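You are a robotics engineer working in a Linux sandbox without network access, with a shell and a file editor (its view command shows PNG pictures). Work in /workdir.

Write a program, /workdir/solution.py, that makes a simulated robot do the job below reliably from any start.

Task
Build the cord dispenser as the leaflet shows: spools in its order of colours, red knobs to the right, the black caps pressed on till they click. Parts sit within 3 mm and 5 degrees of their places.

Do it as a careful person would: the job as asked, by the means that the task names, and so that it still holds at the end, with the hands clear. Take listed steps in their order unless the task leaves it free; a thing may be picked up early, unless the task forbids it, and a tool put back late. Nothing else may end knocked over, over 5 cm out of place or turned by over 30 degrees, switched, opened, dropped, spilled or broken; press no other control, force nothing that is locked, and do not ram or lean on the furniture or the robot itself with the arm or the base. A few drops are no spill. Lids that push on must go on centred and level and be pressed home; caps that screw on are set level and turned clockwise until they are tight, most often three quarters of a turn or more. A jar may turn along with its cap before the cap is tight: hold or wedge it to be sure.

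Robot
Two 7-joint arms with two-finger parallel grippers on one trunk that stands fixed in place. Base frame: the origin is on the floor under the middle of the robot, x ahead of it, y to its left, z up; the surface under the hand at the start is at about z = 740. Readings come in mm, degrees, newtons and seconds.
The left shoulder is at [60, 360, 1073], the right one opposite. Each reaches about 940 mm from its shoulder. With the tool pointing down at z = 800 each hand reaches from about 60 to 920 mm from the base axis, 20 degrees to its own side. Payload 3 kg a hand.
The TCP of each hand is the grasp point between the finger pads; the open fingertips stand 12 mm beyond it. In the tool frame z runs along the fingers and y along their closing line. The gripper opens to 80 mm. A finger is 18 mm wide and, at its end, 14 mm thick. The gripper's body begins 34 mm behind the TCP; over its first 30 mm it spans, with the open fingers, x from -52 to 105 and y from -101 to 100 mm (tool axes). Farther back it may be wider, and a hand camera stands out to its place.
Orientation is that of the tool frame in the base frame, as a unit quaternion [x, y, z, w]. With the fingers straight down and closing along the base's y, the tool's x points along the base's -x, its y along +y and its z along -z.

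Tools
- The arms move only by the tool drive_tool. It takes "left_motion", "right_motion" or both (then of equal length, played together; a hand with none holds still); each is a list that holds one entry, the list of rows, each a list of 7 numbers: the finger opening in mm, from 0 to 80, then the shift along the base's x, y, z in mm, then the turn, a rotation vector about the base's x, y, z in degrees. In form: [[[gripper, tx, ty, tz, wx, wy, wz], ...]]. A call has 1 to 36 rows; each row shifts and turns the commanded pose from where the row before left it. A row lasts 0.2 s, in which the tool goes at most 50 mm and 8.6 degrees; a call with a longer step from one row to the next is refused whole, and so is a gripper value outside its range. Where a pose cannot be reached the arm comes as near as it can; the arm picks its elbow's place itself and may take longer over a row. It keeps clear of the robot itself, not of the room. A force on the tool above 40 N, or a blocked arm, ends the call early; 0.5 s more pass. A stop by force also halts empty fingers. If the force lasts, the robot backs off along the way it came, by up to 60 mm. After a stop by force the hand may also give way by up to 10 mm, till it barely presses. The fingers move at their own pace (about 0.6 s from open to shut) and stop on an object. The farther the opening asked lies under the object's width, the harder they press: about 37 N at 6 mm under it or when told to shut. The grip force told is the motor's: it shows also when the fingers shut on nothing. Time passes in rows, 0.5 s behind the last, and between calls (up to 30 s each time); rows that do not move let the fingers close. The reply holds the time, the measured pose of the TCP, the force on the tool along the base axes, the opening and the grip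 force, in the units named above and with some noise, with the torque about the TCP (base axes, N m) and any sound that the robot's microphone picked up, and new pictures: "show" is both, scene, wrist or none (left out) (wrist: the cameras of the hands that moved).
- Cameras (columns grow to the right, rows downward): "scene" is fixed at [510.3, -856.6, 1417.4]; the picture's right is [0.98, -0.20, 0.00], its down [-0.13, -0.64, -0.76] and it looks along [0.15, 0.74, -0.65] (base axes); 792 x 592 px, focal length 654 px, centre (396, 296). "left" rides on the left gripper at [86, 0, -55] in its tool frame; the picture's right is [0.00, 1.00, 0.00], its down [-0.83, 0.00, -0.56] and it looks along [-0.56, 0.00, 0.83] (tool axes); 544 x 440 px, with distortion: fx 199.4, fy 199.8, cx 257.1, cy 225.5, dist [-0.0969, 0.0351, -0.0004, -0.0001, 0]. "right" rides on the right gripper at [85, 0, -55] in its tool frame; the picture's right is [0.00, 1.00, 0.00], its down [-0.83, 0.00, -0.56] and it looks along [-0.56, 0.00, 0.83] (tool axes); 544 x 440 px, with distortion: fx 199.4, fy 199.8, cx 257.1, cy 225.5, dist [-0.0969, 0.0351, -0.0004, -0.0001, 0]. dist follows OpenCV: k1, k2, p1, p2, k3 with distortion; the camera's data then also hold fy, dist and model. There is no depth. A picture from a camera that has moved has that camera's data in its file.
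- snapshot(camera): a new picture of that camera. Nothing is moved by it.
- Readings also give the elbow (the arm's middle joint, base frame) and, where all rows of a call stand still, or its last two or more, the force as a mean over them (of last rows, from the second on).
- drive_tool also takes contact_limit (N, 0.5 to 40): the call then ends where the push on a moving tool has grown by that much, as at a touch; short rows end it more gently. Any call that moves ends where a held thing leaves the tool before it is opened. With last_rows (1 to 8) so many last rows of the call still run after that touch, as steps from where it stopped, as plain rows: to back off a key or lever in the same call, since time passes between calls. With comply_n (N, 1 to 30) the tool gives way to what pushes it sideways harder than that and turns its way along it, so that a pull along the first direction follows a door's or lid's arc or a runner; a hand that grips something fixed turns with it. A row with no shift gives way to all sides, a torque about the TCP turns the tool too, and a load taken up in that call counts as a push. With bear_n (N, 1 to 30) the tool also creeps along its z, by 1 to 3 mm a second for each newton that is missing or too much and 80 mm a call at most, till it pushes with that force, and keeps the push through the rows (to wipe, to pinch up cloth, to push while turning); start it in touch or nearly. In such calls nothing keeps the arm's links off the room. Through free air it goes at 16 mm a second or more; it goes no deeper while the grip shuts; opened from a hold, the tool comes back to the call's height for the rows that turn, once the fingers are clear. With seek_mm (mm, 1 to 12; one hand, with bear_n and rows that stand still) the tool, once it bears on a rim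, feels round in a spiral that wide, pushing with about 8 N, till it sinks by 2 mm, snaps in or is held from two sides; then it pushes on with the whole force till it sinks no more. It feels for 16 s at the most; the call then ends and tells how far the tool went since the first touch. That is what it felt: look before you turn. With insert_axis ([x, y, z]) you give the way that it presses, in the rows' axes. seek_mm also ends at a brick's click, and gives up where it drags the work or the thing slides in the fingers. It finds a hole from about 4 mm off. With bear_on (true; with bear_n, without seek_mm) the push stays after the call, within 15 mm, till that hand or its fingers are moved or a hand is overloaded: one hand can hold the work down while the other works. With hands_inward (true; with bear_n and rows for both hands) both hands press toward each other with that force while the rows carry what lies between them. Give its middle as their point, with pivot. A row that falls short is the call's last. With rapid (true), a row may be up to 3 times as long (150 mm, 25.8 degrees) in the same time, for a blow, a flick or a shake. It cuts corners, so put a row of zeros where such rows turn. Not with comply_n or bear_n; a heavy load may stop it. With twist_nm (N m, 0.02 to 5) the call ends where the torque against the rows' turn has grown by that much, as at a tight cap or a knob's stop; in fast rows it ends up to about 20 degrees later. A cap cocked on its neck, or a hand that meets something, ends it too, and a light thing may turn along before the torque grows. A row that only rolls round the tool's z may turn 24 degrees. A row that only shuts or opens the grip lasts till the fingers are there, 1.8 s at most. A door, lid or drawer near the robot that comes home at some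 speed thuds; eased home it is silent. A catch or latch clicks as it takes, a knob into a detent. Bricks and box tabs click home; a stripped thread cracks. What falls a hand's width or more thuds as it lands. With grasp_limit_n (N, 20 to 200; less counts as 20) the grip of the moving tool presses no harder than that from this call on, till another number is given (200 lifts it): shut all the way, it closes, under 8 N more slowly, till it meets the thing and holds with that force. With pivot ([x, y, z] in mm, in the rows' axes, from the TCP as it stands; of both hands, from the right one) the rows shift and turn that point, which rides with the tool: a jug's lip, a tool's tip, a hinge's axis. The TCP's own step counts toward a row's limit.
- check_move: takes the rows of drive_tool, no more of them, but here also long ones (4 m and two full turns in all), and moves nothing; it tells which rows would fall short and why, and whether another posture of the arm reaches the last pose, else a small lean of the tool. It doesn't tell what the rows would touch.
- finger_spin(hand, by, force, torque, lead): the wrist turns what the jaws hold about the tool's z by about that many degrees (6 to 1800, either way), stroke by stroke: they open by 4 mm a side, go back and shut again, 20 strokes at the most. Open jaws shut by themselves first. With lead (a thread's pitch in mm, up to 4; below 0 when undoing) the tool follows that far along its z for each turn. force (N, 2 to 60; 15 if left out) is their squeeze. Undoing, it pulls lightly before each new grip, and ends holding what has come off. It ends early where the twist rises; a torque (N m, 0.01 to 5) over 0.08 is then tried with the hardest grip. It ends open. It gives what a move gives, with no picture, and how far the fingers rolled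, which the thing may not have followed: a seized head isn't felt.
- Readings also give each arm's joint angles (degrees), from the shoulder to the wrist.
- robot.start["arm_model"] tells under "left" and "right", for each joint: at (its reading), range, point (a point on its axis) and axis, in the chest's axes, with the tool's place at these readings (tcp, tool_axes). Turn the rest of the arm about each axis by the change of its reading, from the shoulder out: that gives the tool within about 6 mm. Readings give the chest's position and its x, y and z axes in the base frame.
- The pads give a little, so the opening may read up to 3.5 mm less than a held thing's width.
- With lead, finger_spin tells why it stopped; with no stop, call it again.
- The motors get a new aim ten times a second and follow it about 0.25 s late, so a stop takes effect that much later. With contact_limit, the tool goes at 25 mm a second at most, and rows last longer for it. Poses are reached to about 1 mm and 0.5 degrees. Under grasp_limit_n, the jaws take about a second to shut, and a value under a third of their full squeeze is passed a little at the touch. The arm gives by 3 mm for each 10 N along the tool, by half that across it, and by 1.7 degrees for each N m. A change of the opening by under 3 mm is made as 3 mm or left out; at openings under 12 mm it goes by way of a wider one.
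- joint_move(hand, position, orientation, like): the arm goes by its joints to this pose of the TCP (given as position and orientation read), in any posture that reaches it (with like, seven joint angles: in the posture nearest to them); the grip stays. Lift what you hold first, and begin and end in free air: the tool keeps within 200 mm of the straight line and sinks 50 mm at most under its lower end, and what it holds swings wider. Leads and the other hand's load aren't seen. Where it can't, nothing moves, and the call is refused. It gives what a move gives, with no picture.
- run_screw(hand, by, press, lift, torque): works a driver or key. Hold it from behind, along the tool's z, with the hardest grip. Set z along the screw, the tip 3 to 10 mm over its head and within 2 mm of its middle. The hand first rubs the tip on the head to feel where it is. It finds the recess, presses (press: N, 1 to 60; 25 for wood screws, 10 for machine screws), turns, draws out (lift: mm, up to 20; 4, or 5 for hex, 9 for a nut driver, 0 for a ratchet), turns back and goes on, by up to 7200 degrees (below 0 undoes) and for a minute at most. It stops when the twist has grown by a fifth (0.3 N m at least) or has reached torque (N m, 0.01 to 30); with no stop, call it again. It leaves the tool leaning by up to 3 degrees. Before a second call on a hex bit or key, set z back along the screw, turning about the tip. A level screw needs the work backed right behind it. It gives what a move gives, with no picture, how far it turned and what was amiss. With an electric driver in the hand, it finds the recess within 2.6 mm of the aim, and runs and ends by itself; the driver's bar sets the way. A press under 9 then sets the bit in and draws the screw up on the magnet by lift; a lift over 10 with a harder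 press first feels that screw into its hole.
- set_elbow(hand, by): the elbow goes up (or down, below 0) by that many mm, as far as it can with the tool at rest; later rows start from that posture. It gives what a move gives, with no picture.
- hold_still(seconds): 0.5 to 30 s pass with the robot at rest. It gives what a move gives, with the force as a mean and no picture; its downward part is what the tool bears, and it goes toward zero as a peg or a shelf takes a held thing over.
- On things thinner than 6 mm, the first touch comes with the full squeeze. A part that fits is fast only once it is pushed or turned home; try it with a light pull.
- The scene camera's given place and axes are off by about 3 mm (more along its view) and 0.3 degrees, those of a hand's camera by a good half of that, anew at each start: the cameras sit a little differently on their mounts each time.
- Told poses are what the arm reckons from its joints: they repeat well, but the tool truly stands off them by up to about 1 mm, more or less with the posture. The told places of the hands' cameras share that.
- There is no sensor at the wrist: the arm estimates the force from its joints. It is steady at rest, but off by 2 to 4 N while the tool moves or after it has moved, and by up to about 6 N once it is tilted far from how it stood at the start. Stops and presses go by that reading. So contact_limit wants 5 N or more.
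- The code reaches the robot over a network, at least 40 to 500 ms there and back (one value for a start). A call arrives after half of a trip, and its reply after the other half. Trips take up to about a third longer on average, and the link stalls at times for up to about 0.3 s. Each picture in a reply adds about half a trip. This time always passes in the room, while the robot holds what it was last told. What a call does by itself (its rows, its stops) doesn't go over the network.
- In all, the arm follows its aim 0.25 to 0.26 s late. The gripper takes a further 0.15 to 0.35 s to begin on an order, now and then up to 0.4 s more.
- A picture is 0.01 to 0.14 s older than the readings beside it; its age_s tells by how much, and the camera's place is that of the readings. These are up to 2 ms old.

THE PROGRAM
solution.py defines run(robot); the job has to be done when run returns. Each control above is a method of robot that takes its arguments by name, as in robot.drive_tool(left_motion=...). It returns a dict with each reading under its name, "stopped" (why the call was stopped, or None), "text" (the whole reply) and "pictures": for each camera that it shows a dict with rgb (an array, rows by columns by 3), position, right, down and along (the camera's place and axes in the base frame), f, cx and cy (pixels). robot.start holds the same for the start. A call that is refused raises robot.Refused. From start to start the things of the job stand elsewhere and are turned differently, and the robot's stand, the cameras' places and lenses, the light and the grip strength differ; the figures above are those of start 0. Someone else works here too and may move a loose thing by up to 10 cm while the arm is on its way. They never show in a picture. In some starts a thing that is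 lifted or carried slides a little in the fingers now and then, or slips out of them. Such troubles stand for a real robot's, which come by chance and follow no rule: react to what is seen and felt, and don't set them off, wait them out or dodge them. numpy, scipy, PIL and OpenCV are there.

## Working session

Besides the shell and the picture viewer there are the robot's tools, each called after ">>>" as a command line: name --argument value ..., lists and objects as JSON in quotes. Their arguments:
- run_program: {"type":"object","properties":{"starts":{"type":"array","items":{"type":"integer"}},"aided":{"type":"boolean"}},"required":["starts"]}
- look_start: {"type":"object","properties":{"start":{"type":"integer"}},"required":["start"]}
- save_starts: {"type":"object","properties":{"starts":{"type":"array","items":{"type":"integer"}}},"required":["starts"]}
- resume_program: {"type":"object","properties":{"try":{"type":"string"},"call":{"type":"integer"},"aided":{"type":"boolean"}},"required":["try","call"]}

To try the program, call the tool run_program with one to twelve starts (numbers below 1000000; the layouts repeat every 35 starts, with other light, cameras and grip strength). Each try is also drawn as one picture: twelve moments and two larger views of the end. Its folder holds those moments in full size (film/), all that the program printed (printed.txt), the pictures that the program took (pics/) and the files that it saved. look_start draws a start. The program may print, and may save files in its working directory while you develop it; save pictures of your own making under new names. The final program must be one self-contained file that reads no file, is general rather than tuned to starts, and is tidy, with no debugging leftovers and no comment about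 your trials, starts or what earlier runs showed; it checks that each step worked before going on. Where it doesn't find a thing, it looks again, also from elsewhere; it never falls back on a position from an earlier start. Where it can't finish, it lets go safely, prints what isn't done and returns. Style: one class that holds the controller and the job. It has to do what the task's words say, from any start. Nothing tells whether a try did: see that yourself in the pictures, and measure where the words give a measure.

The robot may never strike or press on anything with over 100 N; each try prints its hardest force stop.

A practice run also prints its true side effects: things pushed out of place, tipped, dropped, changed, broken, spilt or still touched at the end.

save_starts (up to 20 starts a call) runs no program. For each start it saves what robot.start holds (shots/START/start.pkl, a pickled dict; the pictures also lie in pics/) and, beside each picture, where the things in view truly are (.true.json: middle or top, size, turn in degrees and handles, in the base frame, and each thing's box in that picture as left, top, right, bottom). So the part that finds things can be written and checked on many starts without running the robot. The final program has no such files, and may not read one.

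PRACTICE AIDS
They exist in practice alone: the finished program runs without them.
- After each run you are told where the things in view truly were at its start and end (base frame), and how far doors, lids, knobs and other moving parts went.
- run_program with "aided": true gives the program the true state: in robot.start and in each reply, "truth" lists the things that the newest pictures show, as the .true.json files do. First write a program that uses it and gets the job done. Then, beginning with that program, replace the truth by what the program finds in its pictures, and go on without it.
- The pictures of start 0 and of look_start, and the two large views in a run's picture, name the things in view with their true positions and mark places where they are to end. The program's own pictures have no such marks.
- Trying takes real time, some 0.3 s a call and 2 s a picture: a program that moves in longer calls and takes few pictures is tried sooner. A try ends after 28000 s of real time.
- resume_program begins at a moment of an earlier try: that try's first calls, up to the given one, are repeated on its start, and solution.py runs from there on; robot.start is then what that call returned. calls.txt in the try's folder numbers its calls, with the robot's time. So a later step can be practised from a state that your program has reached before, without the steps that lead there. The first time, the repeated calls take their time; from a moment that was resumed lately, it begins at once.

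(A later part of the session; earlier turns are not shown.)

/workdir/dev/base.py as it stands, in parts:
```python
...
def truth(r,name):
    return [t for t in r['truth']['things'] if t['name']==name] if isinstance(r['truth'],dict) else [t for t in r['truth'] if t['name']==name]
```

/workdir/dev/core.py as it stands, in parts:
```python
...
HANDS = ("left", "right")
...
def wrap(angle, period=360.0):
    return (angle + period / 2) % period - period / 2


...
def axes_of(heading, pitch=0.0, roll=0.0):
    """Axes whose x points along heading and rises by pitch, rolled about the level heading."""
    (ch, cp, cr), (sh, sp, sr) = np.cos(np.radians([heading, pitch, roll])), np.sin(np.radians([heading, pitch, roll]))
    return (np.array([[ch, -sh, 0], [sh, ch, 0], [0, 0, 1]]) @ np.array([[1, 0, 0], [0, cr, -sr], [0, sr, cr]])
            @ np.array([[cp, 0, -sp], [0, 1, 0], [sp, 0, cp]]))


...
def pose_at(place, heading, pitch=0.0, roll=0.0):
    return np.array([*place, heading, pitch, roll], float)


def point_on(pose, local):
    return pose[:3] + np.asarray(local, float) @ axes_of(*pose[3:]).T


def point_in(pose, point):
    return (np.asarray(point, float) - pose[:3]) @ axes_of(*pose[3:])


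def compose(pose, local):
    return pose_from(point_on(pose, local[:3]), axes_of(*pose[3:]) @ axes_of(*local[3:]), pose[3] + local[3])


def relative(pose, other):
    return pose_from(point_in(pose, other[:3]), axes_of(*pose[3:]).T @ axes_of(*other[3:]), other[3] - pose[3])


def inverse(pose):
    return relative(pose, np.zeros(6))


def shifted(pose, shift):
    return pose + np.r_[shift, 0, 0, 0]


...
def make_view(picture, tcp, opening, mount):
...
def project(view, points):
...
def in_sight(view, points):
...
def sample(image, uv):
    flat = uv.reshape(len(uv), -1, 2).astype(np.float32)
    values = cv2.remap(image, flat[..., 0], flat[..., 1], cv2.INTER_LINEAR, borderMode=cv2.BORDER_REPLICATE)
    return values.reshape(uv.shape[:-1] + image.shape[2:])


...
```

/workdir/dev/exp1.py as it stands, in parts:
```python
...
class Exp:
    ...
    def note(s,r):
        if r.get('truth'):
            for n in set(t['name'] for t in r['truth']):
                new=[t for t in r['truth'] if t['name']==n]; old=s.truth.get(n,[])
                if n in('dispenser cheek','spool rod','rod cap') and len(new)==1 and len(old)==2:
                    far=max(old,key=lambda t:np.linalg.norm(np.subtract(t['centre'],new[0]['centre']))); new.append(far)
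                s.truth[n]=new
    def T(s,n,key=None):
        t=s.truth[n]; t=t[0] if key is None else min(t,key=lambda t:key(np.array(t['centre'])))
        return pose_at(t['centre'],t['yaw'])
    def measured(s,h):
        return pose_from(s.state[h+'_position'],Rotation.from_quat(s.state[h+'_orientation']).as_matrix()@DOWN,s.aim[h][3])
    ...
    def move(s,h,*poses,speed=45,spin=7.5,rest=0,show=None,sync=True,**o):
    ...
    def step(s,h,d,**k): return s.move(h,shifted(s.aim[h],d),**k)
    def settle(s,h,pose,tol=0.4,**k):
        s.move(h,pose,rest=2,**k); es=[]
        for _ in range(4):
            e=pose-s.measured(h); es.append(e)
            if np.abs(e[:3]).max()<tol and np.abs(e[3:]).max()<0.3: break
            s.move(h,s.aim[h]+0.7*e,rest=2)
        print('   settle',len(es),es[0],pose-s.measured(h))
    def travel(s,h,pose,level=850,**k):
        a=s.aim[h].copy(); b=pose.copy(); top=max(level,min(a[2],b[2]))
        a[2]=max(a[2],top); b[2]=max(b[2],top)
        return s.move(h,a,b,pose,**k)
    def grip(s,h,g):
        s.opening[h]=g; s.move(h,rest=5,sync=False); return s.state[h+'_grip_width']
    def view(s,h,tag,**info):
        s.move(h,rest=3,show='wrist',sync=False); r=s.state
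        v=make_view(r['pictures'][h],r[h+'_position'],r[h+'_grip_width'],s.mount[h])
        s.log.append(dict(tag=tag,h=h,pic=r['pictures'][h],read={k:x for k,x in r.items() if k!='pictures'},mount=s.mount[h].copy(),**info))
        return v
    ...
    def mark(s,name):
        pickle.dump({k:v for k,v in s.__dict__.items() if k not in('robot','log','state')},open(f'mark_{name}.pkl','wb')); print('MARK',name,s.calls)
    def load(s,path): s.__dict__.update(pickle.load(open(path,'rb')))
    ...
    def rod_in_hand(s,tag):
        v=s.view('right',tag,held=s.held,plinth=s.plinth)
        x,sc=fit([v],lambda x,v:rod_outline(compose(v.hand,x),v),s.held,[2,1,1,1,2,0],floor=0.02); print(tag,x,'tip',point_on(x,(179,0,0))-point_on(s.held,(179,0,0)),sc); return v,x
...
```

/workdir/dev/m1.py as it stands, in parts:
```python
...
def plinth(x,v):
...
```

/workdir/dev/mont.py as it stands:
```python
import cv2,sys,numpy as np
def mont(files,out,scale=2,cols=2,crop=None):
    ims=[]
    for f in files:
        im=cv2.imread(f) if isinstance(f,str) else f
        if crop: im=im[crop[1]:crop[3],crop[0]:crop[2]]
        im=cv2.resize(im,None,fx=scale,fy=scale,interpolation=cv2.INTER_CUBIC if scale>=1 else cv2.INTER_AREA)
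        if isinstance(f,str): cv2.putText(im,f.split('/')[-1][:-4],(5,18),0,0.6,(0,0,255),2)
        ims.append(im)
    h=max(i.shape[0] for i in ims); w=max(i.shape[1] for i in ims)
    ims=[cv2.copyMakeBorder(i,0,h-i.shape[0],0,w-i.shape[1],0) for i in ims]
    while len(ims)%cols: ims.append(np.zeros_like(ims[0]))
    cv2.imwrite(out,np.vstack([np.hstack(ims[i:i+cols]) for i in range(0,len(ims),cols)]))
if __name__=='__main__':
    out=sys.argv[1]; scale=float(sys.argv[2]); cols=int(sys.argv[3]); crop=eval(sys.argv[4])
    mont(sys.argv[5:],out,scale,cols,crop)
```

```bash
cd /workdir
python3 - <<'E'
import pickle,sys
sys.path.insert(0,'dev')
from exp1 import *
from mont import mont
def draw(v,o,k=2):
    im=cv2.resize(v.rgb[:,:,::-1],None,fx=k,fy=k,interpolation=cv2.INTER_CUBIC)
    for q in project(v,o[o[:,10]>0,:3]):
        if np.abs(q).max()<2000: cv2.circle(im,tuple(np.round((q+0.5)*k-0.5).astype(int)),1,(0,255,0),-1)
    return im
ims=[]
for st in (0,14):
    d=pickle.load(open(f'runs/013_start{st}/data.pkl','rb'))
    for tag in ('rod held0','rod front'):
        e=[e for e in d if e['tag']==tag][0]
        ims.append(cv2.resize(e['pic']['rgb'][:400,170:350,::-1],None,fx=2,fy=2,interpolation=cv2.INTER_CUBIC))
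cv2.imwrite('w/a.png',np.hstack(ims))
E
```

```text
(no output)
```

View /workdir/w/a.png

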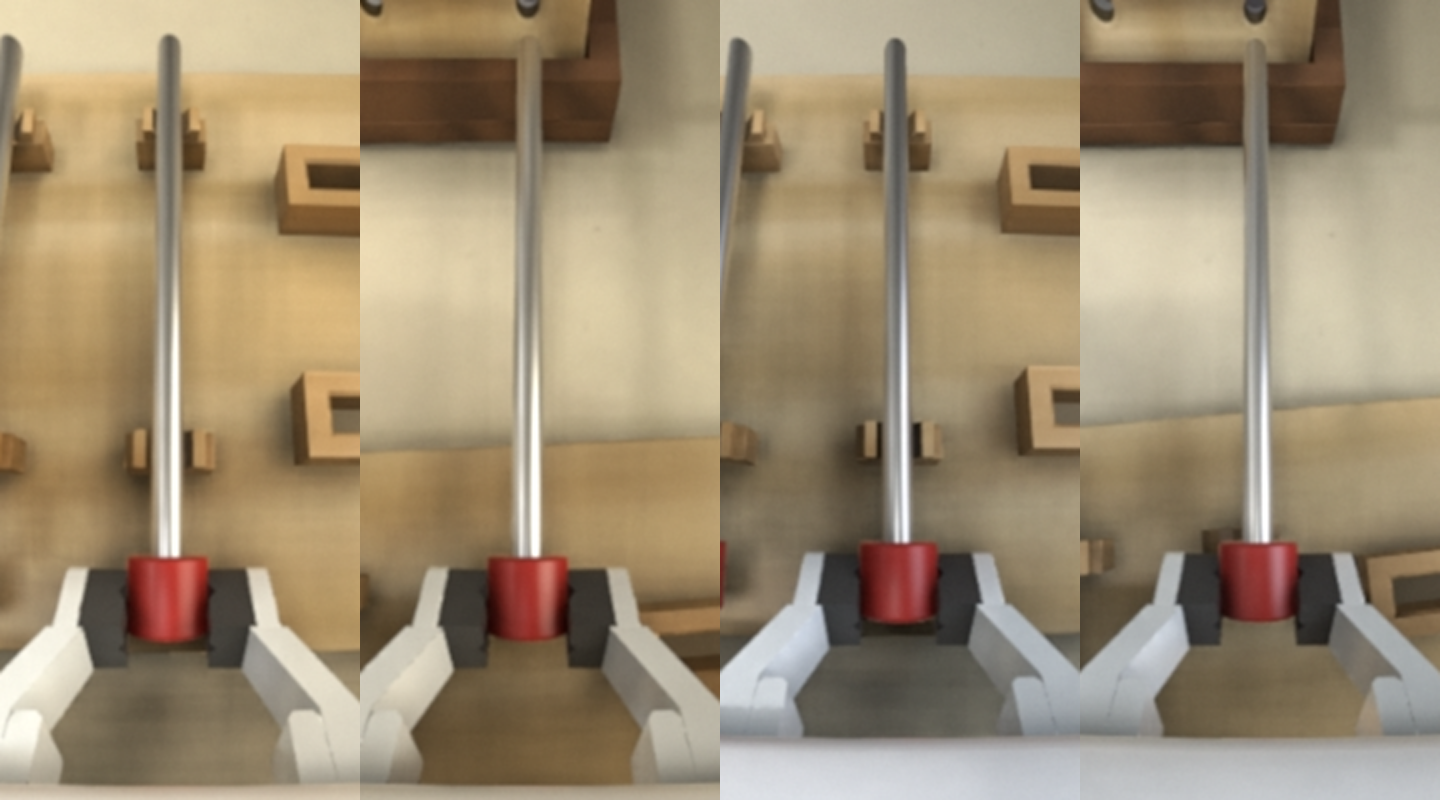

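```bash
cd /workdir; cat > solution.py <<'E'
import sys,pickle,traceback
sys.path.insert(0,'/workdir/dev')
from exp1 import *
def run(robot):
    s=Exp(robot); s.load('/workdir/runs/013_start0/mark_front.pkl'); h='right'; p0=s.aim[h].copy(); A=axes_of(*s.hole[3:])
    def at(x,y,z): return shifted(p0,A@np.array([18+x,y,z]))
    for off in [(0,0),(0,1),(0,2),(0,3),(0,4),(0,-1),(0,-2),(0,-3),(1,1),(2,1),(3,1),(-1,1),(-2,1),(-3,1)]:
        s.move(h,at(-4,*off),speed=4,rest=2,sync=False); m0=s.measured(h); tip0=point_in(s.hole,point_on(compose(m0,s.held),(179,0,0)))
        s.move(h,at(5,*off),speed=1.5,rest=2,sync=False); m=s.measured(h); tip=point_in(s.hole,point_on(compose(m,s.held),(179,0,0)))
        print(off,tip0,tip,s.state['right_force'],s.state['stopped'] or '')
        s.move(h,at(-4,*off),speed=3,sync=False)
    s.move(h,at(-18,0,0),speed=4); s.rod_in_hand('x'); print(s.T('dispenser plinth'))
E
```

```text
(no output)
```

>>> resume_program --try "013_start0" --call 224 --aided true

```text
start 0: the program ran to its end; ended at 560 s after 44 calls; force stops 0; side effects: cd cheek2 is still touched; cd rod2 is still touched; picture: runs/014_start0/film.png
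truly, at the start (base frame, mm): dispenser plinth middle [749.0, -135.0, 757.0], turned -86.0 degrees; dispenser cheek middle [783.0, -372.0, 781.0], turned -87.0 degrees; dispenser cheek middle [786.0, -452.0, 781.0], turned -87.0 degrees; cherry cord spool middle [767.0, 80.0, 765.0], turned 0.0 degrees; tangerine cord spool middle [705.0, 160.0, 765.0], turned 0.0 degrees; canary cord spool middle [829.0, 80.0, 765.0], turned 0.0 degrees; fern cord spool middle [705.0, 80.0, 765.0], turned 0.0 degrees; cobalt cord spool middle [829.0, 160.0, 765.0], turned 0.0 degrees; iris cord spool middle [767.0, 160.0, 765.0], turned 0.0 degrees; spool rod middle [634.0, -419.0, 767.0], turned -177.0 degrees; spool rod middle [689.0, -417.0, 767.0], turned -177.0 degrees; rod cap middle [644.0, 160.0, 761.0], turned 180.0 degrees; rod cap middle [644.0, 80.0, 761.0], turned 180.0 degrees; spool board middle [740.0, 120.0, 749.0], turned -90.0 degrees; rod board middle [730.0, -414.0, 753.0], turned -87.0 degrees; spool pack middle [622.0, 375.0, 759.0], turned -95.0 degrees
truly, at the end (base frame, mm): dispenser plinth middle [668.0, -79.0, 757.0], turned -90.0 degrees; dispenser cheek middle [668.0, -154.0, 782.0], turned -90.0 degrees; dispenser cheek middle [669.0, -5.0, 782.0], turned -90.0 degrees; cherry cord spool middle [641.0, -33.0, 782.0], turned 0.0 degrees; tangerine cord spool middle [639.0, -79.0, 782.0], turned 180.0 degrees; canary cord spool middle [640.0, -125.0, 782.0], turned 0.0 degrees; fern cord spool middle [697.0, -33.0, 782.0], turned 0.0 degrees; cobalt cord spool middle [696.0, -79.0, 783.0], turned 0.0 degrees; iris cord spool middle [696.0, -124.0, 783.0], turned 0.0 degrees; spool rod middle [634.0, -419.0, 767.0], turned -177.0 degrees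; spool rod middle [695.0, -268.0, 782.0], turned -179.0 degrees; rod cap middle [647.0, 160.0, 761.0], turned 1.0 degrees; rod cap middle [647.0, 80.0, 761.0], turned 2.0 degrees; rod board middle [730.0, -414.0, 753.0], turned -87.0 degrees; spool board middle [742.0, 120.0, 749.0], turned -90.0 degrees; leaflet middle [1020.0, -125.0, 873.0], turned -90.0 degrees
(0, 0) [-3.92 -0.34  0.87] [4.87 0.21 1.27] [0.0, -1.7, 1.5] 
(0, 1) [-3.84  0.16  0.4 ] [ 4.76 -0.09  1.2 ] [-0.8, -1.1, 0.2] 
(0, 2) [-3.94  0.16  2.1 ] [4.86 0.1  1.66] [0.6, 0.5, 0.7] 
(0, 3) [-3.64  0.16  2.8 ] [4.56 0.3  2.66] [0.6, -1.2, 0.1] 
(0, 4) [-4.33 -0.24  5.23] [4.87 0.15 4.93] [1.0, -0.7, -0.6] 
(0, -1) [-3.93 -0.04  0.03] [-0.53  0.18  0.37] [-0.3, -7.3, 1.8] 
(0, -2) [-4.03  0.46 -0.97] [-0.73  0.31 -1.01] [-0.5, -8.9, 1.5] 
(0, -3) [-3.83  0.4  -2.37] [-0.73 -0.08 -1.63] [0.2, -7.4, 1.7] 
(1, 1) [-3.53  1.3   1.63] [4.87 0.36 3.26] [1.0, -1.5, 1.7] 
(2, 1) [-3.65  1.87  0.75] [5.16 1.02 1.44] [0.6, -0.4, 1.2] 
(3, 1) [-3.66  3.74  0.9 ] [5.45 1.92 1.34] [0.4, -1.6, 0.3] 
(-1, 1) [-3.13 -0.55  0.94] [5.77 0.04 1.58] [-1.0, -0.4, 0.4] 
(-2, 1) [-3.02 -1.63  2.22] [ 6.08 -0.96  2.27] [-0.1, -1.4, 0.2] 
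(-3, 1) [-2.71 -2.63  2.72] [ 6.79 -1.81  2.51] [-1.2, 0.4, -0.1] 
x [  0.02  -0.89  -8.54 180.22 -43.93  -0.21] tip [ 1.17 -1.66  0.32] 0.6976744186046512
[668. -79. 757. -90.   0.   0.]
```

```bash
cd /workdir; cat > solution.py <<'E'
import sys,pickle,traceback
sys.path.insert(0,'/workdir/dev')
from exp1 import *
def run(robot):
    s=Exp(robot); s.load('/workdir/runs/013_start0/mark_front.pkl'); s.calls=0; h='right'; p0=s.aim[h].copy(); A=axes_of(*s.hole[3:])
    def at(x,y=0,z=0): return shifted(p0,A@np.array([18+x,y,2.5+z]))
    def rep(tag):
        m=s.measured(h); print(tag,point_in(s.hole,point_on(compose(m,s.held),(179,0,0))),(m-p0)[3:],s.state['right_force'],s.state['left_force'],(s.state['stopped'] or '')[:60],[l for l in s.state['text'].split('\n') if not l.startswith(('left','right','chest','time','stopped'))])
    s.move(h,at(-4),speed=4,rest=2,sync=False)
    for x in (8,20,50,65,100,110,140,152,160,168):
        s.move(h,at(x),speed=3,rest=2,sync=False,contact_limit=12); rep(x)
    s.view(h,'rod in'); s.move(h,at(172),speed=1.5,rest=2,sync=False); rep(172)
    s.grip(h,32); s.step(h,[0,-25,25]); s.view(h,'rod done')
    for n in s.truth:
        if 'spool' in n and 'pack' not in n or 'cheek' in n: print(n,[point_in(s.plinth,t['centre']).round(1).tolist() for t in s.truth[n]],end='; ')
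    s.travel(h,shifted(s.aim[h],[0,-150,80]))
    l='left'; s.step(l,[0,0,50]); s.opening[l]=50
    c=s.T('rod cap',lambda p:p[1]); c[3]=-90; c[2]=761
    g=compose(c,pose_at((-2,0,4),0,10))
    s.travel(l,shifted(g,[0,-30,100])); s.view(l,'cap')
    s.move(l,shifted(g,[0,0,55])); s.view(l,'cap'); s.opening[l]=32
    s.move(l,shifted(g,[0,0,20])); s.move(l,g,speed=4,contact_limit=12,rest=2); s.grip(l,0); s.st(l,'gripped')
    held=relative(s.measured(l),c); held[[1,3,5]]=0; s.view(l,'cap held0',held=held); s.step(l,[0,0,40],speed=15)
    tip=compose(s.plinth,pose_at((-92,28,14.3),0))
    def cap(x): return compose(compose(tip,pose_at((x-9,0,0),0)),inverse(held))
    s.travel(l,cap(-25),830); s.view(l,'cap held',held=held); s.move(l,cap(-4),speed=5); s.settle(l,cap(-4))
    s.opening[h]=0
    back=compose(s.plinth,pose_at((78+18+9+3,28,14.3+4),180))
    s.travel(h,compose(back,pose_at((-10,0,0),0))); s.move(h,back,speed=3,rest=1); s.st(h,'back')
    s.capheld=held; s.mark('cap')
    for x in range(2,34,3):
        s.move(l,cap(x),speed=1.5,rest=3,sync=False); print(x,point_in(tip,compose(s.measured(l),held)[:3])+[9,0,0],s.state['left_force'],s.state['right_force'],point_in(back,s.measured(h)[:3]),(s.state['stopped'] or '')[:60],[l for l in s.state['text'].split('\n') if not l.startswith(('left','right','chest','time','stopped'))])
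        if abs(s.state['left_force'][1])>32 or 'click' in s.state['text']: break
    s.view(l,'cap on')
    for n in ('rod cap','spool rod','dispenser plinth'): print(n,[point_in(s.plinth,t['centre']).round(1).tolist() for t in s.truth[n]],end='; ')
    pickle.dump(s.log,open('data.pkl','wb'))
E
```

```text
(no output)
```

>>> resume_program --try "013_start0" --call 224 --aided true

```text
start 0: the program ran to its end; ended at 580 s after 49 calls; force stops 2, the hardest at 44 N; side effects: cd board a is still touched; cd rod2 is still touched; picture: runs/015_start0/film.png
truly, at the start (base frame, mm): dispenser plinth middle [749.0, -135.0, 757.0], turned -86.0 degrees; dispenser cheek middle [783.0, -372.0, 781.0], turned -87.0 degrees; dispenser cheek middle [786.0, -452.0, 781.0], turned -87.0 degrees; cherry cord spool middle [767.0, 80.0, 765.0], turned 0.0 degrees; tangerine cord spool middle [705.0, 160.0, 765.0], turned 0.0 degrees; canary cord spool middle [829.0, 80.0, 765.0], turned 0.0 degrees; fern cord spool middle [705.0, 80.0, 765.0], turned 0.0 degrees; cobalt cord spool middle [829.0, 160.0, 765.0], turned 0.0 degrees; iris cord spool middle [767.0, 160.0, 765.0], turned 0.0 degrees; spool rod middle [634.0, -419.0, 767.0], turned -177.0 degrees; spool rod middle [689.0, -417.0, 767.0], turned -177.0 degrees; rod cap middle [644.0, 160.0, 761.0], turned 180.0 degrees; rod cap middle [644.0, 80.0, 761.0], turned 180.0 degrees; spool board middle [740.0, 120.0, 749.0], turned -90.0 degrees; rod board middle [730.0, -414.0, 753.0], turned -87.0 degrees; spool pack middle [622.0, 375.0, 759.0], turned -95.0 degrees
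truly, at the end (base frame, mm): dispenser plinth middle [669.0, -96.0, 757.0], turned -90.0 degrees; dispenser cheek middle [669.0, -170.0, 782.0], turned -90.0 degrees; dispenser cheek middle [676.0, -23.0, 794.0], turned -90.0 degrees; cherry cord spool middle [642.0, -53.0, 782.0], turned 0.0 degrees; tangerine cord spool middle [641.0, -97.0, 782.0], turned 180.0 degrees; canary cord spool middle [642.0, -142.0, 782.0], turned 0.0 degrees; fern cord spool middle [703.0, -52.0, 794.0], turned -156.0 degrees; cobalt cord spool middle [701.0, -96.0, 788.0], turned -30.0 degrees; iris cord spool middle [699.0, -142.0, 784.0], turned -13.0 degrees; spool rod middle [634.0, -419.0, 767.0], turned -177.0 degrees; spool rod middle [700.0, -106.0, 790.0], turned -158.0 degrees; spool board middle [794.0, 64.0, 764.0], turned -90.0 degrees; rod board middle [730.0, -414.0, 753.0], turned -87.0 degrees; leaflet middle [1020.0, -125.0, 873.0], turned -90.0 degrees
at 44 N (the readings are from after the stop); the commanded pose is now the measured one 
   settle 4 [-4.38 -3.62 -7.63 -0.16 -0.33 -0.34] [-0.38 -0.02 -0.13 -0.15  0.15 -0.18]
   STOP right t 552.9 [ 701.6  -197.6   802.6    89.84    0.08   -0.08] err [0. 0. 0. 0. 0. 0.] F [0.2, 0.3, 3.4] w 9.9 stopped in row 28 (right hand): the force on the tool passed its limit at 40 N (the readings are from after the stop); the commanded pose is now the measured one 
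   resync right t 555.5 [ 700.6  -194.8   802.2    89.59    0.25   -0.73] err [ 4.57 -7.78 15.43 -0.11  0.25 -0.73] F [-3.5, -16.7, 32.7] w 0.6  
   back right t 555.5 [ 700.6  -194.8   802.2    89.59    0.25   -0.73] err [0. 0. 0. 0. 0. 0.] F [-3.5, -16.7, 32.7] w 0.6  
MARK cap 37
2 [-3.67  0.13  0.91] [-2.0, 6.2, -1.2] [-2.9, -16.7, 32.5] [-7.66 -4.81 15.43]  ['stops so far: 2, the hardest at 44 N']
5 [-3.29  0.83  1.11] [-3.0, 11.9, -0.8] [-1.3, -17.1, 32.2] [-7.66 -4.81 15.43]  ['stops so far: 2, the hardest at 44 N']
8 [-3.2   1.64  0.9 ] [-4.0, 16.2, 1.0] [-1.0, -17.1, 32.1] [-7.66 -4.81 15.43]  ['stops so far: 2, the hardest at 44 N']
11 [-1.51  1.94  1.3 ] [-2.0, 19.6, 1.5] [-1.0, -17.1, 32.1] [-7.66 -4.91 15.43]  ['stops so far: 2, the hardest at 44 N']
14 [1.29 2.05 1.4 ] [-1.1, 20.9, 1.2] [-1.0, -17.1, 32.2] [-7.66 -4.91 15.43]  ['stops so far: 2, the hardest at 44 N']
17 [3.89 2.47 1.5 ] [-1.6, 21.2, 1.4] [-0.9, -17.0, 32.2] [-7.56 -4.91 15.53]  ['stops so far: 2, the hardest at 44 N']
20 [6.89 2.78 1.8 ] [-2.0, 21.1, 2.1] [-0.9, -17.0, 32.2] [-7.56 -4.91 15.53]  ['stops so far: 2, the hardest at 44 N']
23 [9.69 2.8  2.1 ] [-1.1, 20.8, 2.4] [-1.0, -16.8, 32.3] [-7.46 -4.91 15.53]  ['stops so far: 2, the hardest at 44 N']
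   STOP left t 573.6 [697.5   -3.4  792.   -90.49  10.06   0.86] err [0. 0. 0. 0. 0. 0.] F [0.0, 0.3, 1.0] w 0.0 stopped in row 4 (left hand): the held thing left the tool; the commanded pose is now the measured one 
26 [26.76  0.59  5.02] [0.0, 0.3, 1.0] [0.8, -1.8, 5.1] [-7.35 -6.21 15.63] stopped in row 4 (left hand): the held thing left the tool;  ['stops so far: 2, the hardest at 44 N']
29 [26.78  0.74  4.73] [-5.9, 5.0, 11.7] [0.7, -1.8, 4.7] [-7.25 -5.71 15.73]  ['stops so far: 2, the hardest at 44 N']
32 [26.95  0.93  4.72] [-5.9, 10.5, 12.8] [0.7, -2.0, 4.6] [-7.05 -5.71 15.93]  ['stops so far: 2, the hardest at 44 N']
rod cap [[-327.2, 58.8, -18.5], [-196.0, 26.4, 6.5]]; spool rod [[340.3, -32.8, -1.5], [27.0, 31.6, 21.5]]; dispenser plinth [[17.1, 0.5, -11.5]];
```

```bash
cd /workdir; head -14 runs/015_start0/printed.txt | cut -c1-600
```

```text
8 [7.97 0.06 3.63] [0.08 0.03 0.33] [0.0, -1.6, -0.3] [-1.8, -0.3, 12.2]  []
20 [19.77  0.14  3.13] [-0.07  0.03  0.27] [0.1, -2.1, 0.2] [-1.8, -0.4, 12.2]  []
50 [49.87  0.09  3.33] [-0.07  0.03  0.27] [-1.0, -1.7, -0.5] [-1.7, -0.3, 12.2]  []
65 [64.87  0.17  3.13] [-0.07  0.03  0.27] [0.0, -1.2, 0.4] [-2.1, -0.3, 12.6]  []
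100 [99.87  0.05  3.43] [-0.07  0.03  0.27] [0.7, -0.5, 0.1] [-2.0, -0.3, 12.6]  []
110 [109.57   0.54   3.92] [ 0.   -0.15  0.3 ] [0.6, -0.9, -0.2] [-2.0, -0.2, 12.6]  []
140 [139.47   0.69   3.47] [-0.03 -0.08  0.38] [0.2, -0.4, -0.4] [-1.9, -0.2, 12.6]  []
152 [151.67   0.21   3.63] [-0.07  0.03  0.27] [-0.1, -1.1, -0.1] [-1.8, -0.2, 12.6]  []
160 [159.27   0.25   3.33] [-0.13  0.03  0.42] [1.1, -1.2, -0.2] [-1.9, -0.3, 12.6]  []
168 [166.98   0.13   3.97] [-0.03 -0.08  0.38] [2.4, -0.4, 0.1] [-1.8, -0.2, 12.7]  []
172 [169.37   0.78   3.57] [ 0.05 -0.05  0.41] [0.4, -4.5, 1.2] [-1.7, -0.2, 12.6]  []
cherry cord spool [[-45.7, -28.8, 13.5]]; spool board [[-199.2, 72.4, -19.5]]; tangerine cord spool [[0.3, -29.6, 13.5]]; iris cord spool [[45.0, 27.7, 14.5]]; fern cord spool [[-46.0, 28.2, 13.5]]; cobalt cord spool [[-0.0, 27.4, 14.5]]; spool rod [[340.3, -32.8, -1.5], [4.0, 27.4, 13.5]]; canary cord spool [[46.3, -28.3, 13.5]]; dispenser cheek [[75.1, -0.2, 13.5], [-73.9, -1.0, 13.5]];    resync right t 514.5 [ 694.6  -346.5   892.6   -90.05  -45.05    0.33] err [-2.09 -1.65  0.67 -0.03  0.13  0.38] F [1.2, -0.1, 0.4] w 31.7  
   gripped left t 529.8 [647.3   81.4  765.2  -90.42  10.38  -0.12] err [ 0.3  -0.6   0.2  -0.42  0.38 -0.12] F [0.6, -2.0, 0.5] w 24.9  
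   resync left t 534.8 [699.7   47.5  795.7  -90.8   10.63   0.16] err [ 2.47 -0.88  8.73 -0.51  0.25  0.16] F [1.0, 0.2, 12.4] w 25.1  
```

```bash
cd /workdir; awk '$2>512 && $2<531' runs/015_start0/calls.txt | tr '\n' ';'; cat > solution.py <<'E'
import sys,pickle,traceback
sys.path.insert(0,'/workdir/dev')
from exp1 import *
def run(robot):
    s=Exp(robot); aim=s.aim; s.load('/workdir/runs/013_start0/mark_front.pkl'); s.aim=aim; s.calls=0; h='right'; l='left'; s.opening[l]=32; s.opening[h]=32
    c=pose_at((647,80,761),-90)
    def extra(): return [l for l in s.state['text'].split('\n') if not l.startswith(('left','right','chest','time','stopped'))]
    for z in (9,7,6,5):
        s.move(l,compose(c,pose_at((-1,0,z),0)),speed=5,rest=2); print(z,s.measured(l)[2],s.grip(l,0),end=' | '); s.grip(l,32)
    s.move(l,compose(c,pose_at((-1,0,7.5),0)),speed=5,rest=2); w=s.grip(l,0); print(w)
    if w>22: return
    held=relative(s.measured(l),c); held[[1,3,5]]=0; s.view(l,'cap held0',held=held); s.step(l,[0,0,40],speed=15)
    tip=compose(s.plinth,pose_at((-91,27.7,13.8),0))
    def cap(x): return compose(compose(tip,pose_at((x-9,0,0),0)),inverse(held))
    s.travel(l,cap(-25),830); s.view(l,'cap held',held=held); s.move(l,cap(-4),speed=5); s.settle(l,cap(-4))
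    s.opening[h]=0
    back=compose(s.plinth,pose_at((79+18+9+3,28,14.3+4),180,-20)); back[3]-=360*(back[3]>0); back=compose(s.plinth,pose_at((79+18+14,28,14.3+3),0,-20))
    s.travel(h,compose(back,pose_at((15,0,0),0))); s.move(h,back,speed=3,rest=1); s.st(h,'back')
    s.capheld=held; s.mark('cap')
    for x in range(2,34,3):
        s.move(l,cap(x),speed=1.5,rest=3,sync=False); print(x,point_in(tip,compose(s.measured(l),held)[:3])+[9,0,0],s.state['left_force'],s.state['right_force'],point_in(back,s.measured(h)[:3]),(s.state['stopped'] or '')[:60],extra())
        if abs(s.state['left_force'][1])>32 or 'click' in s.state['text'] or s.state['stopped']: break
    s.view(l,'cap on')
    for n in ('rod cap','spool rod','dispenser plinth'): print(n,[point_in(s.plinth,t['centre']).round(1).tolist() for t in s.truth[n]],end='; ')
    pickle.dump(s.log,open('data.pkl','wb'))
E
```

```text
241 514.5 s drive_tool;242 516.6 s drive_tool;243 518.7 s drive_tool;244 520.2 s drive_tool;245 521.8 s drive_tool;246 523.3 s drive_tool;247 525.1 s drive_tool;248 527.5 s drive_tool;249 529.8 s drive_tool;
```

>>> resume_program --try "015_start0" --call 247 --aided true

```text
start 0: the program ran to its end; ended at 600 s after 38 calls; force stops 0; side effects: cd rod2 is still touched; cd cap2 is still touched; cd cheek2 is still touched; picture: runs/016_start0/film.png
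truly, at the start (base frame, mm): dispenser plinth middle [749.0, -135.0, 757.0], turned -86.0 degrees; dispenser cheek middle [783.0, -372.0, 781.0], turned -87.0 degrees; dispenser cheek middle [786.0, -452.0, 781.0], turned -87.0 degrees; cherry cord spool middle [767.0, 80.0, 765.0], turned 0.0 degrees; tangerine cord spool middle [705.0, 160.0, 765.0], turned 0.0 degrees; canary cord spool middle [829.0, 80.0, 765.0], turned 0.0 degrees; fern cord spool middle [705.0, 80.0, 765.0], turned 0.0 degrees; cobalt cord spool middle [829.0, 160.0, 765.0], turned 0.0 degrees; iris cord spool middle [767.0, 160.0, 765.0], turned 0.0 degrees; spool rod middle [634.0, -419.0, 767.0], turned -177.0 degrees; spool rod middle [689.0, -417.0, 767.0], turned -177.0 degrees; rod cap middle [644.0, 160.0, 761.0], turned 180.0 degrees; rod cap middle [644.0, 80.0, 761.0], turned 180.0 degrees; spool board middle [740.0, 120.0, 749.0], turned -90.0 degrees; rod board middle [730.0, -414.0, 753.0], turned -87.0 degrees; spool pack middle [622.0, 375.0, 759.0], turned -95.0 degrees
truly, at the end (base frame, mm): dispenser plinth middle [670.0, -87.0, 757.0], turned -91.0 degrees; dispenser cheek middle [669.0, -161.0, 782.0], turned -91.0 degrees; dispenser cheek middle [671.0, -13.0, 783.0], turned -91.0 degrees; cherry cord spool middle [643.0, -41.0, 783.0], turned -1.0 degrees; tangerine cord spool middle [641.0, -86.0, 782.0], turned 179.0 degrees; canary cord spool middle [642.0, -132.0, 782.0], turned -1.0 degrees; cobalt cord spool middle [698.0, -87.0, 783.0], turned -1.0 degrees; iris cord spool middle [697.0, -132.0, 783.0], turned -1.0 degrees; spool rod middle [634.0, -419.0, 767.0], turned -177.0 degrees; spool rod middle [698.0, -94.0, 782.0], turned 180.0 degrees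; rod cap middle [700.0, 0.0, 782.0], turned -171.0 degrees; spool board middle [742.0, 120.0, 749.0], turned -90.0 degrees; rod board middle [730.0, -414.0, 753.0], turned -87.0 degrees; leaflet middle [1020.0, -125.0, 873.0], turned -90.0 degrees; mat middle [710.0, 422.0, 742.0], turned -90.0 degrees
9 770.1 18.8 | 7 768.3 18.8 | 6 767.1 24.9 | 5 766.0 24.9 | 18.8
   settle 4 [-0.39 -0.42  0.07  0.19 -0.    0.08] [-0.39 -0.02  0.27  0.19 -0.32 -0.24]
   back right t 574.9 [ 696.1  -190.3   785.2   -90.15  -19.96   -0.11] err [ 0.09 -0.28 -0.57  0.15  0.04 -0.11] F [-0.8, -0.9, 0.1] w 0.0  
MARK cap 26
2 [ 2.43  0.51 -0.18] [0.6, -0.6, -0.9] [-0.7, -0.9, 0.2] [ 0.56  0.09 -0.41]  []
5 [ 4.74  0.02 -0.08] [0.8, -0.6, -0.7] [-0.7, -1.1, 0.2] [ 0.46  0.09 -0.44]  []
8 [8.23 0.54 0.22] [0.4, -0.8, -0.5] [-0.7, -0.9, 0.2] [ 0.56  0.09 -0.41]  []
11 [10.84  0.15  0.32] [0.6, -0.2, -0.2] [-0.7, -1.6, 0.2] [ 0.62  0.09 -0.28]  []
14 [12.62  0.65  0.22] [-0.1, 2.8, 0.0] [-0.2, -3.5, 1.0] [2.06 0.5  0.14]  []
17 [13.11  0.66  0.32] [-0.9, 6.7, 1.1] [-0.5, -4.3, 0.9] [2.49 0.3  0.4 ]  []
20 [14.41  2.36  0.42] [-0.3, 9.9, 1.3] [-0.6, -5.9, 0.5] [3.46 0.51 0.97]  []
23 [15.9   2.45  0.52] [-0.7, 13.3, 2.2] [-0.5, -7.9, 0.0] [5.   0.42 1.42]  []
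26 [17.    2.96  0.32] [-1.8, 16.5, 3.1] [-0.6, -9.6, 0.4] [6.53 0.82 1.87]  []
29 [19.19  3.06  0.12] [-0.5, 19.4, 3.2] [-0.7, -13.0, 0.5] [7.65 0.93 2.6 ]  []
32 [20.66  3.79  0.12] [-1.3, 22.0, 3.6] [-0.2, -14.9, 0.8] [9.19 1.04 3.05]  []
rod cap [[-79.0, 31.0, 13.5], [-238.8, -22.8, -7.5]]; spool rod [[340.3, -32.8, -1.5], [15.0, 29.5, 13.5]]; dispenser plinth [[8.1, 1.5, -11.5]];
```

```bash
cd /workdir; tail -14 runs/016_start0/calls.txt | head -3; cat > solution.py <<'E'
import sys,pickle,traceback
sys.path.insert(0,'/workdir/dev')
from exp1 import *
def run(robot):
    s=Exp(robot); s.load('/workdir/runs/016_start0/mark_cap.pkl'); s.calls=0; h='right'; l='left'; held=s.capheld
    def extra(): return [l for l in s.state['text'].split('\n') if not l.startswith(('left','right','chest','time','stopped'))]
    tip=compose(s.plinth,pose_at((-91,27.7,13.8),0)); A=axes_of(*tip[3:])
    def cap(x): return compose(compose(tip,pose_at((x-9,0,0),0)),inverse(held))
    s.move(l,cap(11),speed=2,rest=1,sync=False)
    p0={k:s.measured(k) for k in HANDS}
    for i in range(16):
        rows={}
        for k,sg in((l,1),(h,-1)):
            e=(p0[k]-s.measured(k))[:3]@A; e[0]=0; d=A@(0.8*e+[sg*2.5,0,0]); rows[k+'_motion']=[[[0,*map(float,d/2),0,0,0]]*2+[[0]*7]*2]
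        s.state=robot.drive_tool(**rows); s.note(s.state)
        a,b=[(s.measured(k)-p0[k])[:3]@A for k in (l,h)]
        print(i,'closed',round(a[0]-b[0],1),a,b,s.state['left_force'],s.state['right_force'],(s.state['stopped'] or '')[:60],extra())
        if abs(s.state['left_force'][1])>35 or 'click' in s.state['text'] or s.state['stopped']: break
    s.view(l,'cap on'); print(s.state['text'][-300:])
    for n in ('rod cap','spool rod','dispenser plinth'): print(n,[point_in(s.plinth,t['centre']).round(1).tolist() for t in s.truth[n]],end='; ')
    pickle.dump(s.log,open('data.pkl','wb'))
E
```

```text
272 572.8 s drive_tool
273 574.9 s drive_tool
274 577.4 s drive_tool
```

>>> resume_program --try "016_start0" --call 273 --aided true

```text
start 0: the program ran to its end; ended at 595 s after 11 calls; force stops 1, the hardest at 40 N; side effects: cd rod2 is still touched; cd cap2 is still touched; cd cheek2 is still touched; picture: runs/017_start0/film.png
truly, at the start (base frame, mm): dispenser plinth middle [749.0, -135.0, 757.0], turned -86.0 degrees; dispenser cheek middle [783.0, -372.0, 781.0], turned -87.0 degrees; dispenser cheek middle [786.0, -452.0, 781.0], turned -87.0 degrees; cherry cord spool middle [767.0, 80.0, 765.0], turned 0.0 degrees; tangerine cord spool middle [705.0, 160.0, 765.0], turned 0.0 degrees; canary cord spool middle [829.0, 80.0, 765.0], turned 0.0 degrees; fern cord spool middle [705.0, 80.0, 765.0], turned 0.0 degrees; cobalt cord spool middle [829.0, 160.0, 765.0], turned 0.0 degrees; iris cord spool middle [767.0, 160.0, 765.0], turned 0.0 degrees; spool rod middle [634.0, -419.0, 767.0], turned -177.0 degrees; spool rod middle [689.0, -417.0, 767.0], turned -177.0 degrees; rod cap middle [644.0, 160.0, 761.0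], turned 180.0 degrees; rod cap middle [644.0, 80.0, 761.0], turned 180.0 degrees; spool board middle [740.0, 120.0, 749.0], turned -90.0 degrees; rod board middle [730.0, -414.0, 753.0], turned -87.0 degrees; spool pack middle [622.0, 375.0, 759.0], turned -95.0 degrees
truly, at the end (base frame, mm): dispenser plinth middle [668.0, -79.0, 757.0], turned -90.0 degrees; dispenser cheek middle [668.0, -152.0, 783.0], turned -90.0 degrees; dispenser cheek middle [669.0, -5.0, 783.0], turned -90.0 degrees; cherry cord spool middle [641.0, -33.0, 782.0], turned 0.0 degrees; tangerine cord spool middle [639.0, -78.0, 782.0], turned 180.0 degrees; canary cord spool middle [640.0, -125.0, 782.0], turned 0.0 degrees; cobalt cord spool middle [696.0, -79.0, 783.0], turned 0.0 degrees; iris cord spool middle [696.0, -124.0, 783.0], turned 0.0 degrees; spool rod middle [634.0, -419.0, 767.0], turned -177.0 degrees; spool rod middle [696.0, -81.0, 782.0], turned 180.0 degrees; rod cap middle [697.0, 12.0, 783.0], turned 178.0 degrees; spool board middle [742.0, 120.0, 749.0], turned -90.0 degrees; rod board middle [730.0, -414.0, 753.0], turned -87.0 degrees; leaflet middle [1020.0, -125.0, 873.0], turned -90.0 degrees; mat middle [710.0, 422.0, 742.0], turned -90.0 degrees
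0 closed 0.2 [-0.1  0.1  0. ] [-0.3 -0.1  0.2] [-1.2, 6.0, -0.1] [-0.1, -6.7, 0.3]  []
1 closed 0.6 [0.5 0.8 0.3] [-0.1  0.5  0.3] [-3.5, 10.1, 1.1] [-0.9, -10.3, -0.3]  []
2 closed 0.7 [0.5 0.7 0.2] [-0.2  0.6  0.5] [-3.1, 13.8, 1.5] [-1.2, -15.0, -0.5]  []
3 closed 0.8 [0.6 0.7 0.2] [-0.2 -0.  -0.4] [-3.8, 17.7, 2.2] [-0.6, -18.2, 0.1]  []
4 closed 1.2 [1.   0.81 0.2 ] [-0.2  0.8  0. ] [-5.4, 23.4, 4.9] [-0.6, -21.6, 0.2]  []
5 closed 1.3 [1.   0.71 0.3 ] [-0.3  0.8  0.3] [-3.4, 26.5, 5.0] [-0.2, -25.6, -0.6]  []
6 closed 2.6 [1.9  0.61 0.5 ] [-0.7  0.3 -0.4] [-3.3, 29.5, 5.6] [0.4, -29.5, 0.2]  ['heard: snap']
7 closed 5.2 [2.6  0.41 0.2 ] [-2.6   0.29  0.3 ] [-3.6, 33.6, 6.0] [0.7, -31.4, 0.1]  []
8 closed 5.2 [2.3  0.21 0.2 ] [-2.9  -0.11  0.5 ] [-2.2, 2.3, -0.2] [1.1, -1.0, 0.3] stopped in row 3 (left hand): the force on the tool passed i ['stops so far: 1, the hardest at 40 N']
es: [24.9, 43.3, -13.4, 101.1, 45.3, 40.0, 70.3]
right_elbow: [318.0, -262.0, 1248.1]
left joints allow a turn about the tool's z of: [170.0, -190.0]
chest position: [-0.1, 0.2, 1073.1]
chest axes: [[1.0, 0.0, 0.0001], [0.0, 1.0, -0.0001], [-0.0001, 0.0001, 1.0]]
stops so far: 1, the hardest at 40 N
rod cap [[-238.8, -22.8, -7.5], [-91.0, 28.0, 14.5]]; spool rod [[340.3, -32.8, -1.5], [2.0, 27.4, 13.5]]; dispenser plinth [[0.1, -0.6, -11.5]];
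```

```bash
cd /workdir; python3 - <<'E'
import pickle,sys
sys.path.insert(0,'dev')
from exp1 import *
ims=[]
for r,tags in (('016',('cap held0','cap held','cap on')),('017',('cap on',))):
    d=pickle.load(open(f'runs/{r}_start0/data.pkl','rb'))
    for tag in tags:
        e=[e for e in d if e['tag']==tag][0]
        ims.append(cv2.resize(np.clip(e['pic']['rgb'][250:380,205:315,::-1]*1.6,0,255).astype(np.uint8),None,fx=2.6,fy=2.6,interpolation=cv2.INTER_CUBIC))
d=pickle.load(open('runs/013_start0/data.pkl','rb')); e=[e for e in d if e['tag']=='leaflet'][0]
L=cv2.resize(cv2.rotate(e['pic']['rgb'][:,:,::-1],cv2.ROTATE_180),None,fx=1144/544,fy=1144/544,interpolation=cv2.INTER_CUBIC)[250:760]
cv2.imwrite('w/a.png',np.vstack([np.hstack(ims),L]))
E
```

```text
(no output)
```

View /workdir/w/a.png

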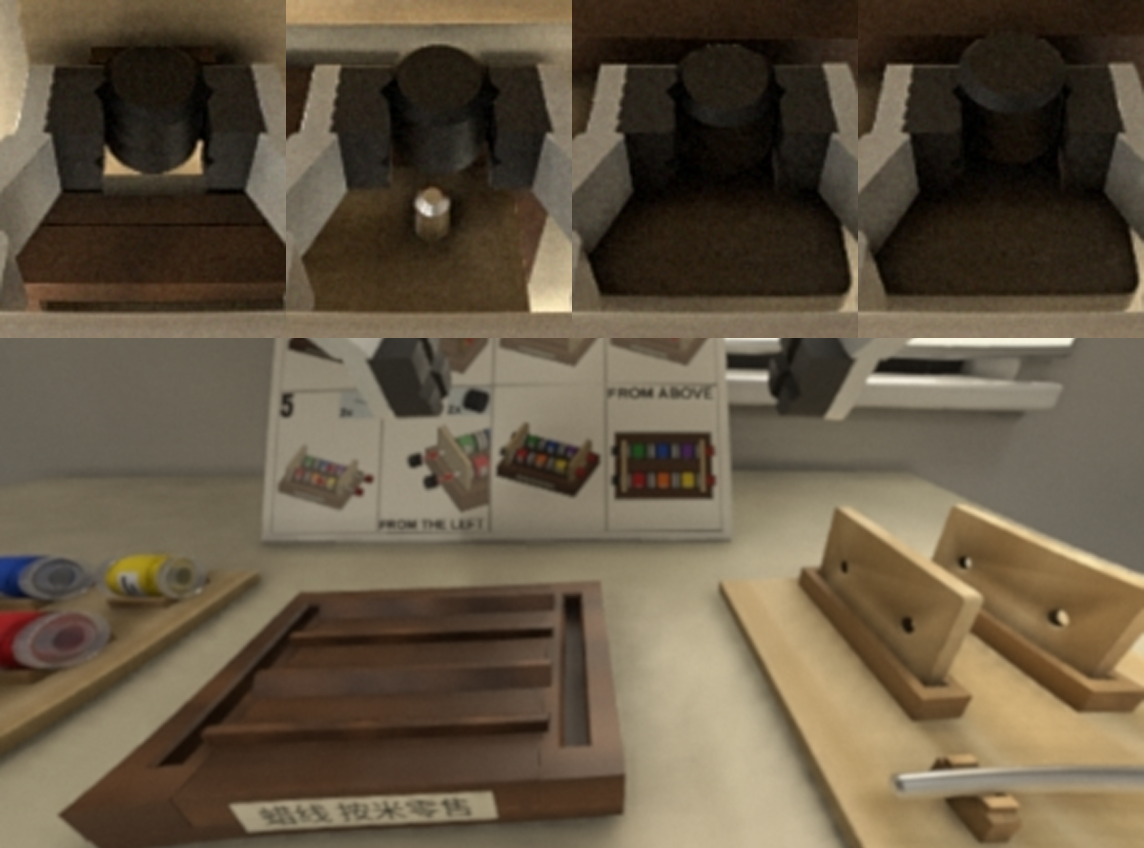

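```bash
cd /workdir
python3 - <<'E'
import pickle,sys,json,glob
sys.path.insert(0,'dev')
from core import *
S={}; ims=[]
for s in range(40):
    st=pickle.load(open(f'shots/{s}/start.pkl','rb')); T={}
    for f in glob.glob(f'shots/{s}/pics/*.true.json'):
        t=json.load(open(f))
        for x in (t['things'] if isinstance(t,dict) else t): T[(x['name'],tuple(x['centre']))]=x
    for h in HANDS:
        v=make_view(st['pictures'][h],st[h+'_position'],80,np.zeros(6))
        if s%5==1:
            xs,ys=np.meshgrid(np.arange(1000,500,-2.5),np.arange(350,-650,-2.5),indexing='ij'); P=np.stack([xs,ys,xs*0+760],-1)
            ims.append((sample(v.rgb,project(v,P))*in_sight(v,P)[...,None])[:,:,::-1])
        for (n,c),x in T.items():
            c=np.array(c,float); pts=[]
            if 'cord spool' in n: pts=[(n[:6],c+[0,d,13]) for d in(-10,10)]
            if n=='rod cap': pts=[('cap',c+[0,0,5])]
            if n=='spool rod': pts=[('knob',c+axes_of(wrap(x['yaw'],180)-90)[:,0]*85+[0,0,5])]
            if n=='dispenser plinth': pts=[('plinth',c+[0,0,11]),('table',c+[-110,0,-17])]
            if n=='spool board': pts=[('board',c+[-65,0,0])]
            if n=='spool pack': pts=[('pack',c+[0,0,12])]
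            for k,p in pts:
                if in_sight(v,p[None])[0]: S.setdefault(k,[]).append(sample(v.rgb,project(v,p[None]))[0])
for k,a in S.items():
    a=np.array(a,np.uint8); hsv=cv2.cvtColor(a[None].astype(np.float32)/255,cv2.COLOR_RGB2HSV)[0]; hsv[:,0]=wrap(hsv[:,0]-120)+120
    q=np.percentile(hsv,[0,5,50,95,100],axis=0); print(k.ljust(7),len(a),'H',q[:,0].round(0),'S',q[:,1].round(2),'V',q[:,2].round(2))
cv2.imwrite('w/a.png',np.vstack([np.hstack(ims[i:i+4]) for i in range(0,16,4)]))
E
```

```text
plinth  75 H [-6. 21. 25. 28. 32.] S [0.09 0.24 0.49 0.59 0.61] V [0.18 0.21 0.29 0.42 0.59]
table   77 H [30. 35. 42. 53. 65.] S [0.08 0.12 0.22 0.29 0.35] V [0.5  0.52 0.64 0.86 1.  ]
cherry  157 H [-3. -1.  3. 17. 36.] S [0.26 0.44 0.71 0.79 0.85] V [0.27 0.32 0.44 0.62 0.89]
tanger  155 H [19. 22. 24. 27. 34.] S [0.23 0.51 0.79 0.86 0.9 ] V [0.36 0.41 0.58 0.78 0.97]
canary  144 H [40. 45. 49. 53. 56.] S [0.3  0.42 0.67 0.8  0.87] V [0.35 0.41 0.53 0.73 0.97]
fern c  159 H [ 49.  90. 113. 122. 126.] S [0.17 0.35 0.56 0.63 0.68] V [0.19 0.25 0.36 0.53 0.68]
cobalt  153 H [  0. 223. 226. 233. 240.] S [0.01 0.14 0.56 0.73 0.78] V [0.24 0.29 0.39 0.53 0.66]
iris c  157 H [-60. -49. 278. 291. 297.] S [0.1  0.19 0.5  0.58 0.64] V [0.2  0.24 0.37 0.54 0.66]
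cap     155 H [  0.   0.  40. 184. 270.] S [0.   0.02 0.11 0.31 0.56] V [0.09 0.12 0.17 0.24 0.33]
board   71 H [29. 34. 38. 41. 46.] S [0.29 0.31 0.38 0.44 0.48] V [0.35 0.38 0.54 0.71 0.86]
pack    65 H [ 26.  32.  42.  55. 113.] S [0.05 0.08 0.15 0.22 0.3 ] V [0.46 0.56 0.68 0.79 0.85]
knob    85 H [-2.  0.  4.  7. 12.] S [0.44 0.46 0.63 0.71 0.74] V [0.56 0.58 0.79 0.97 1.  ]
```

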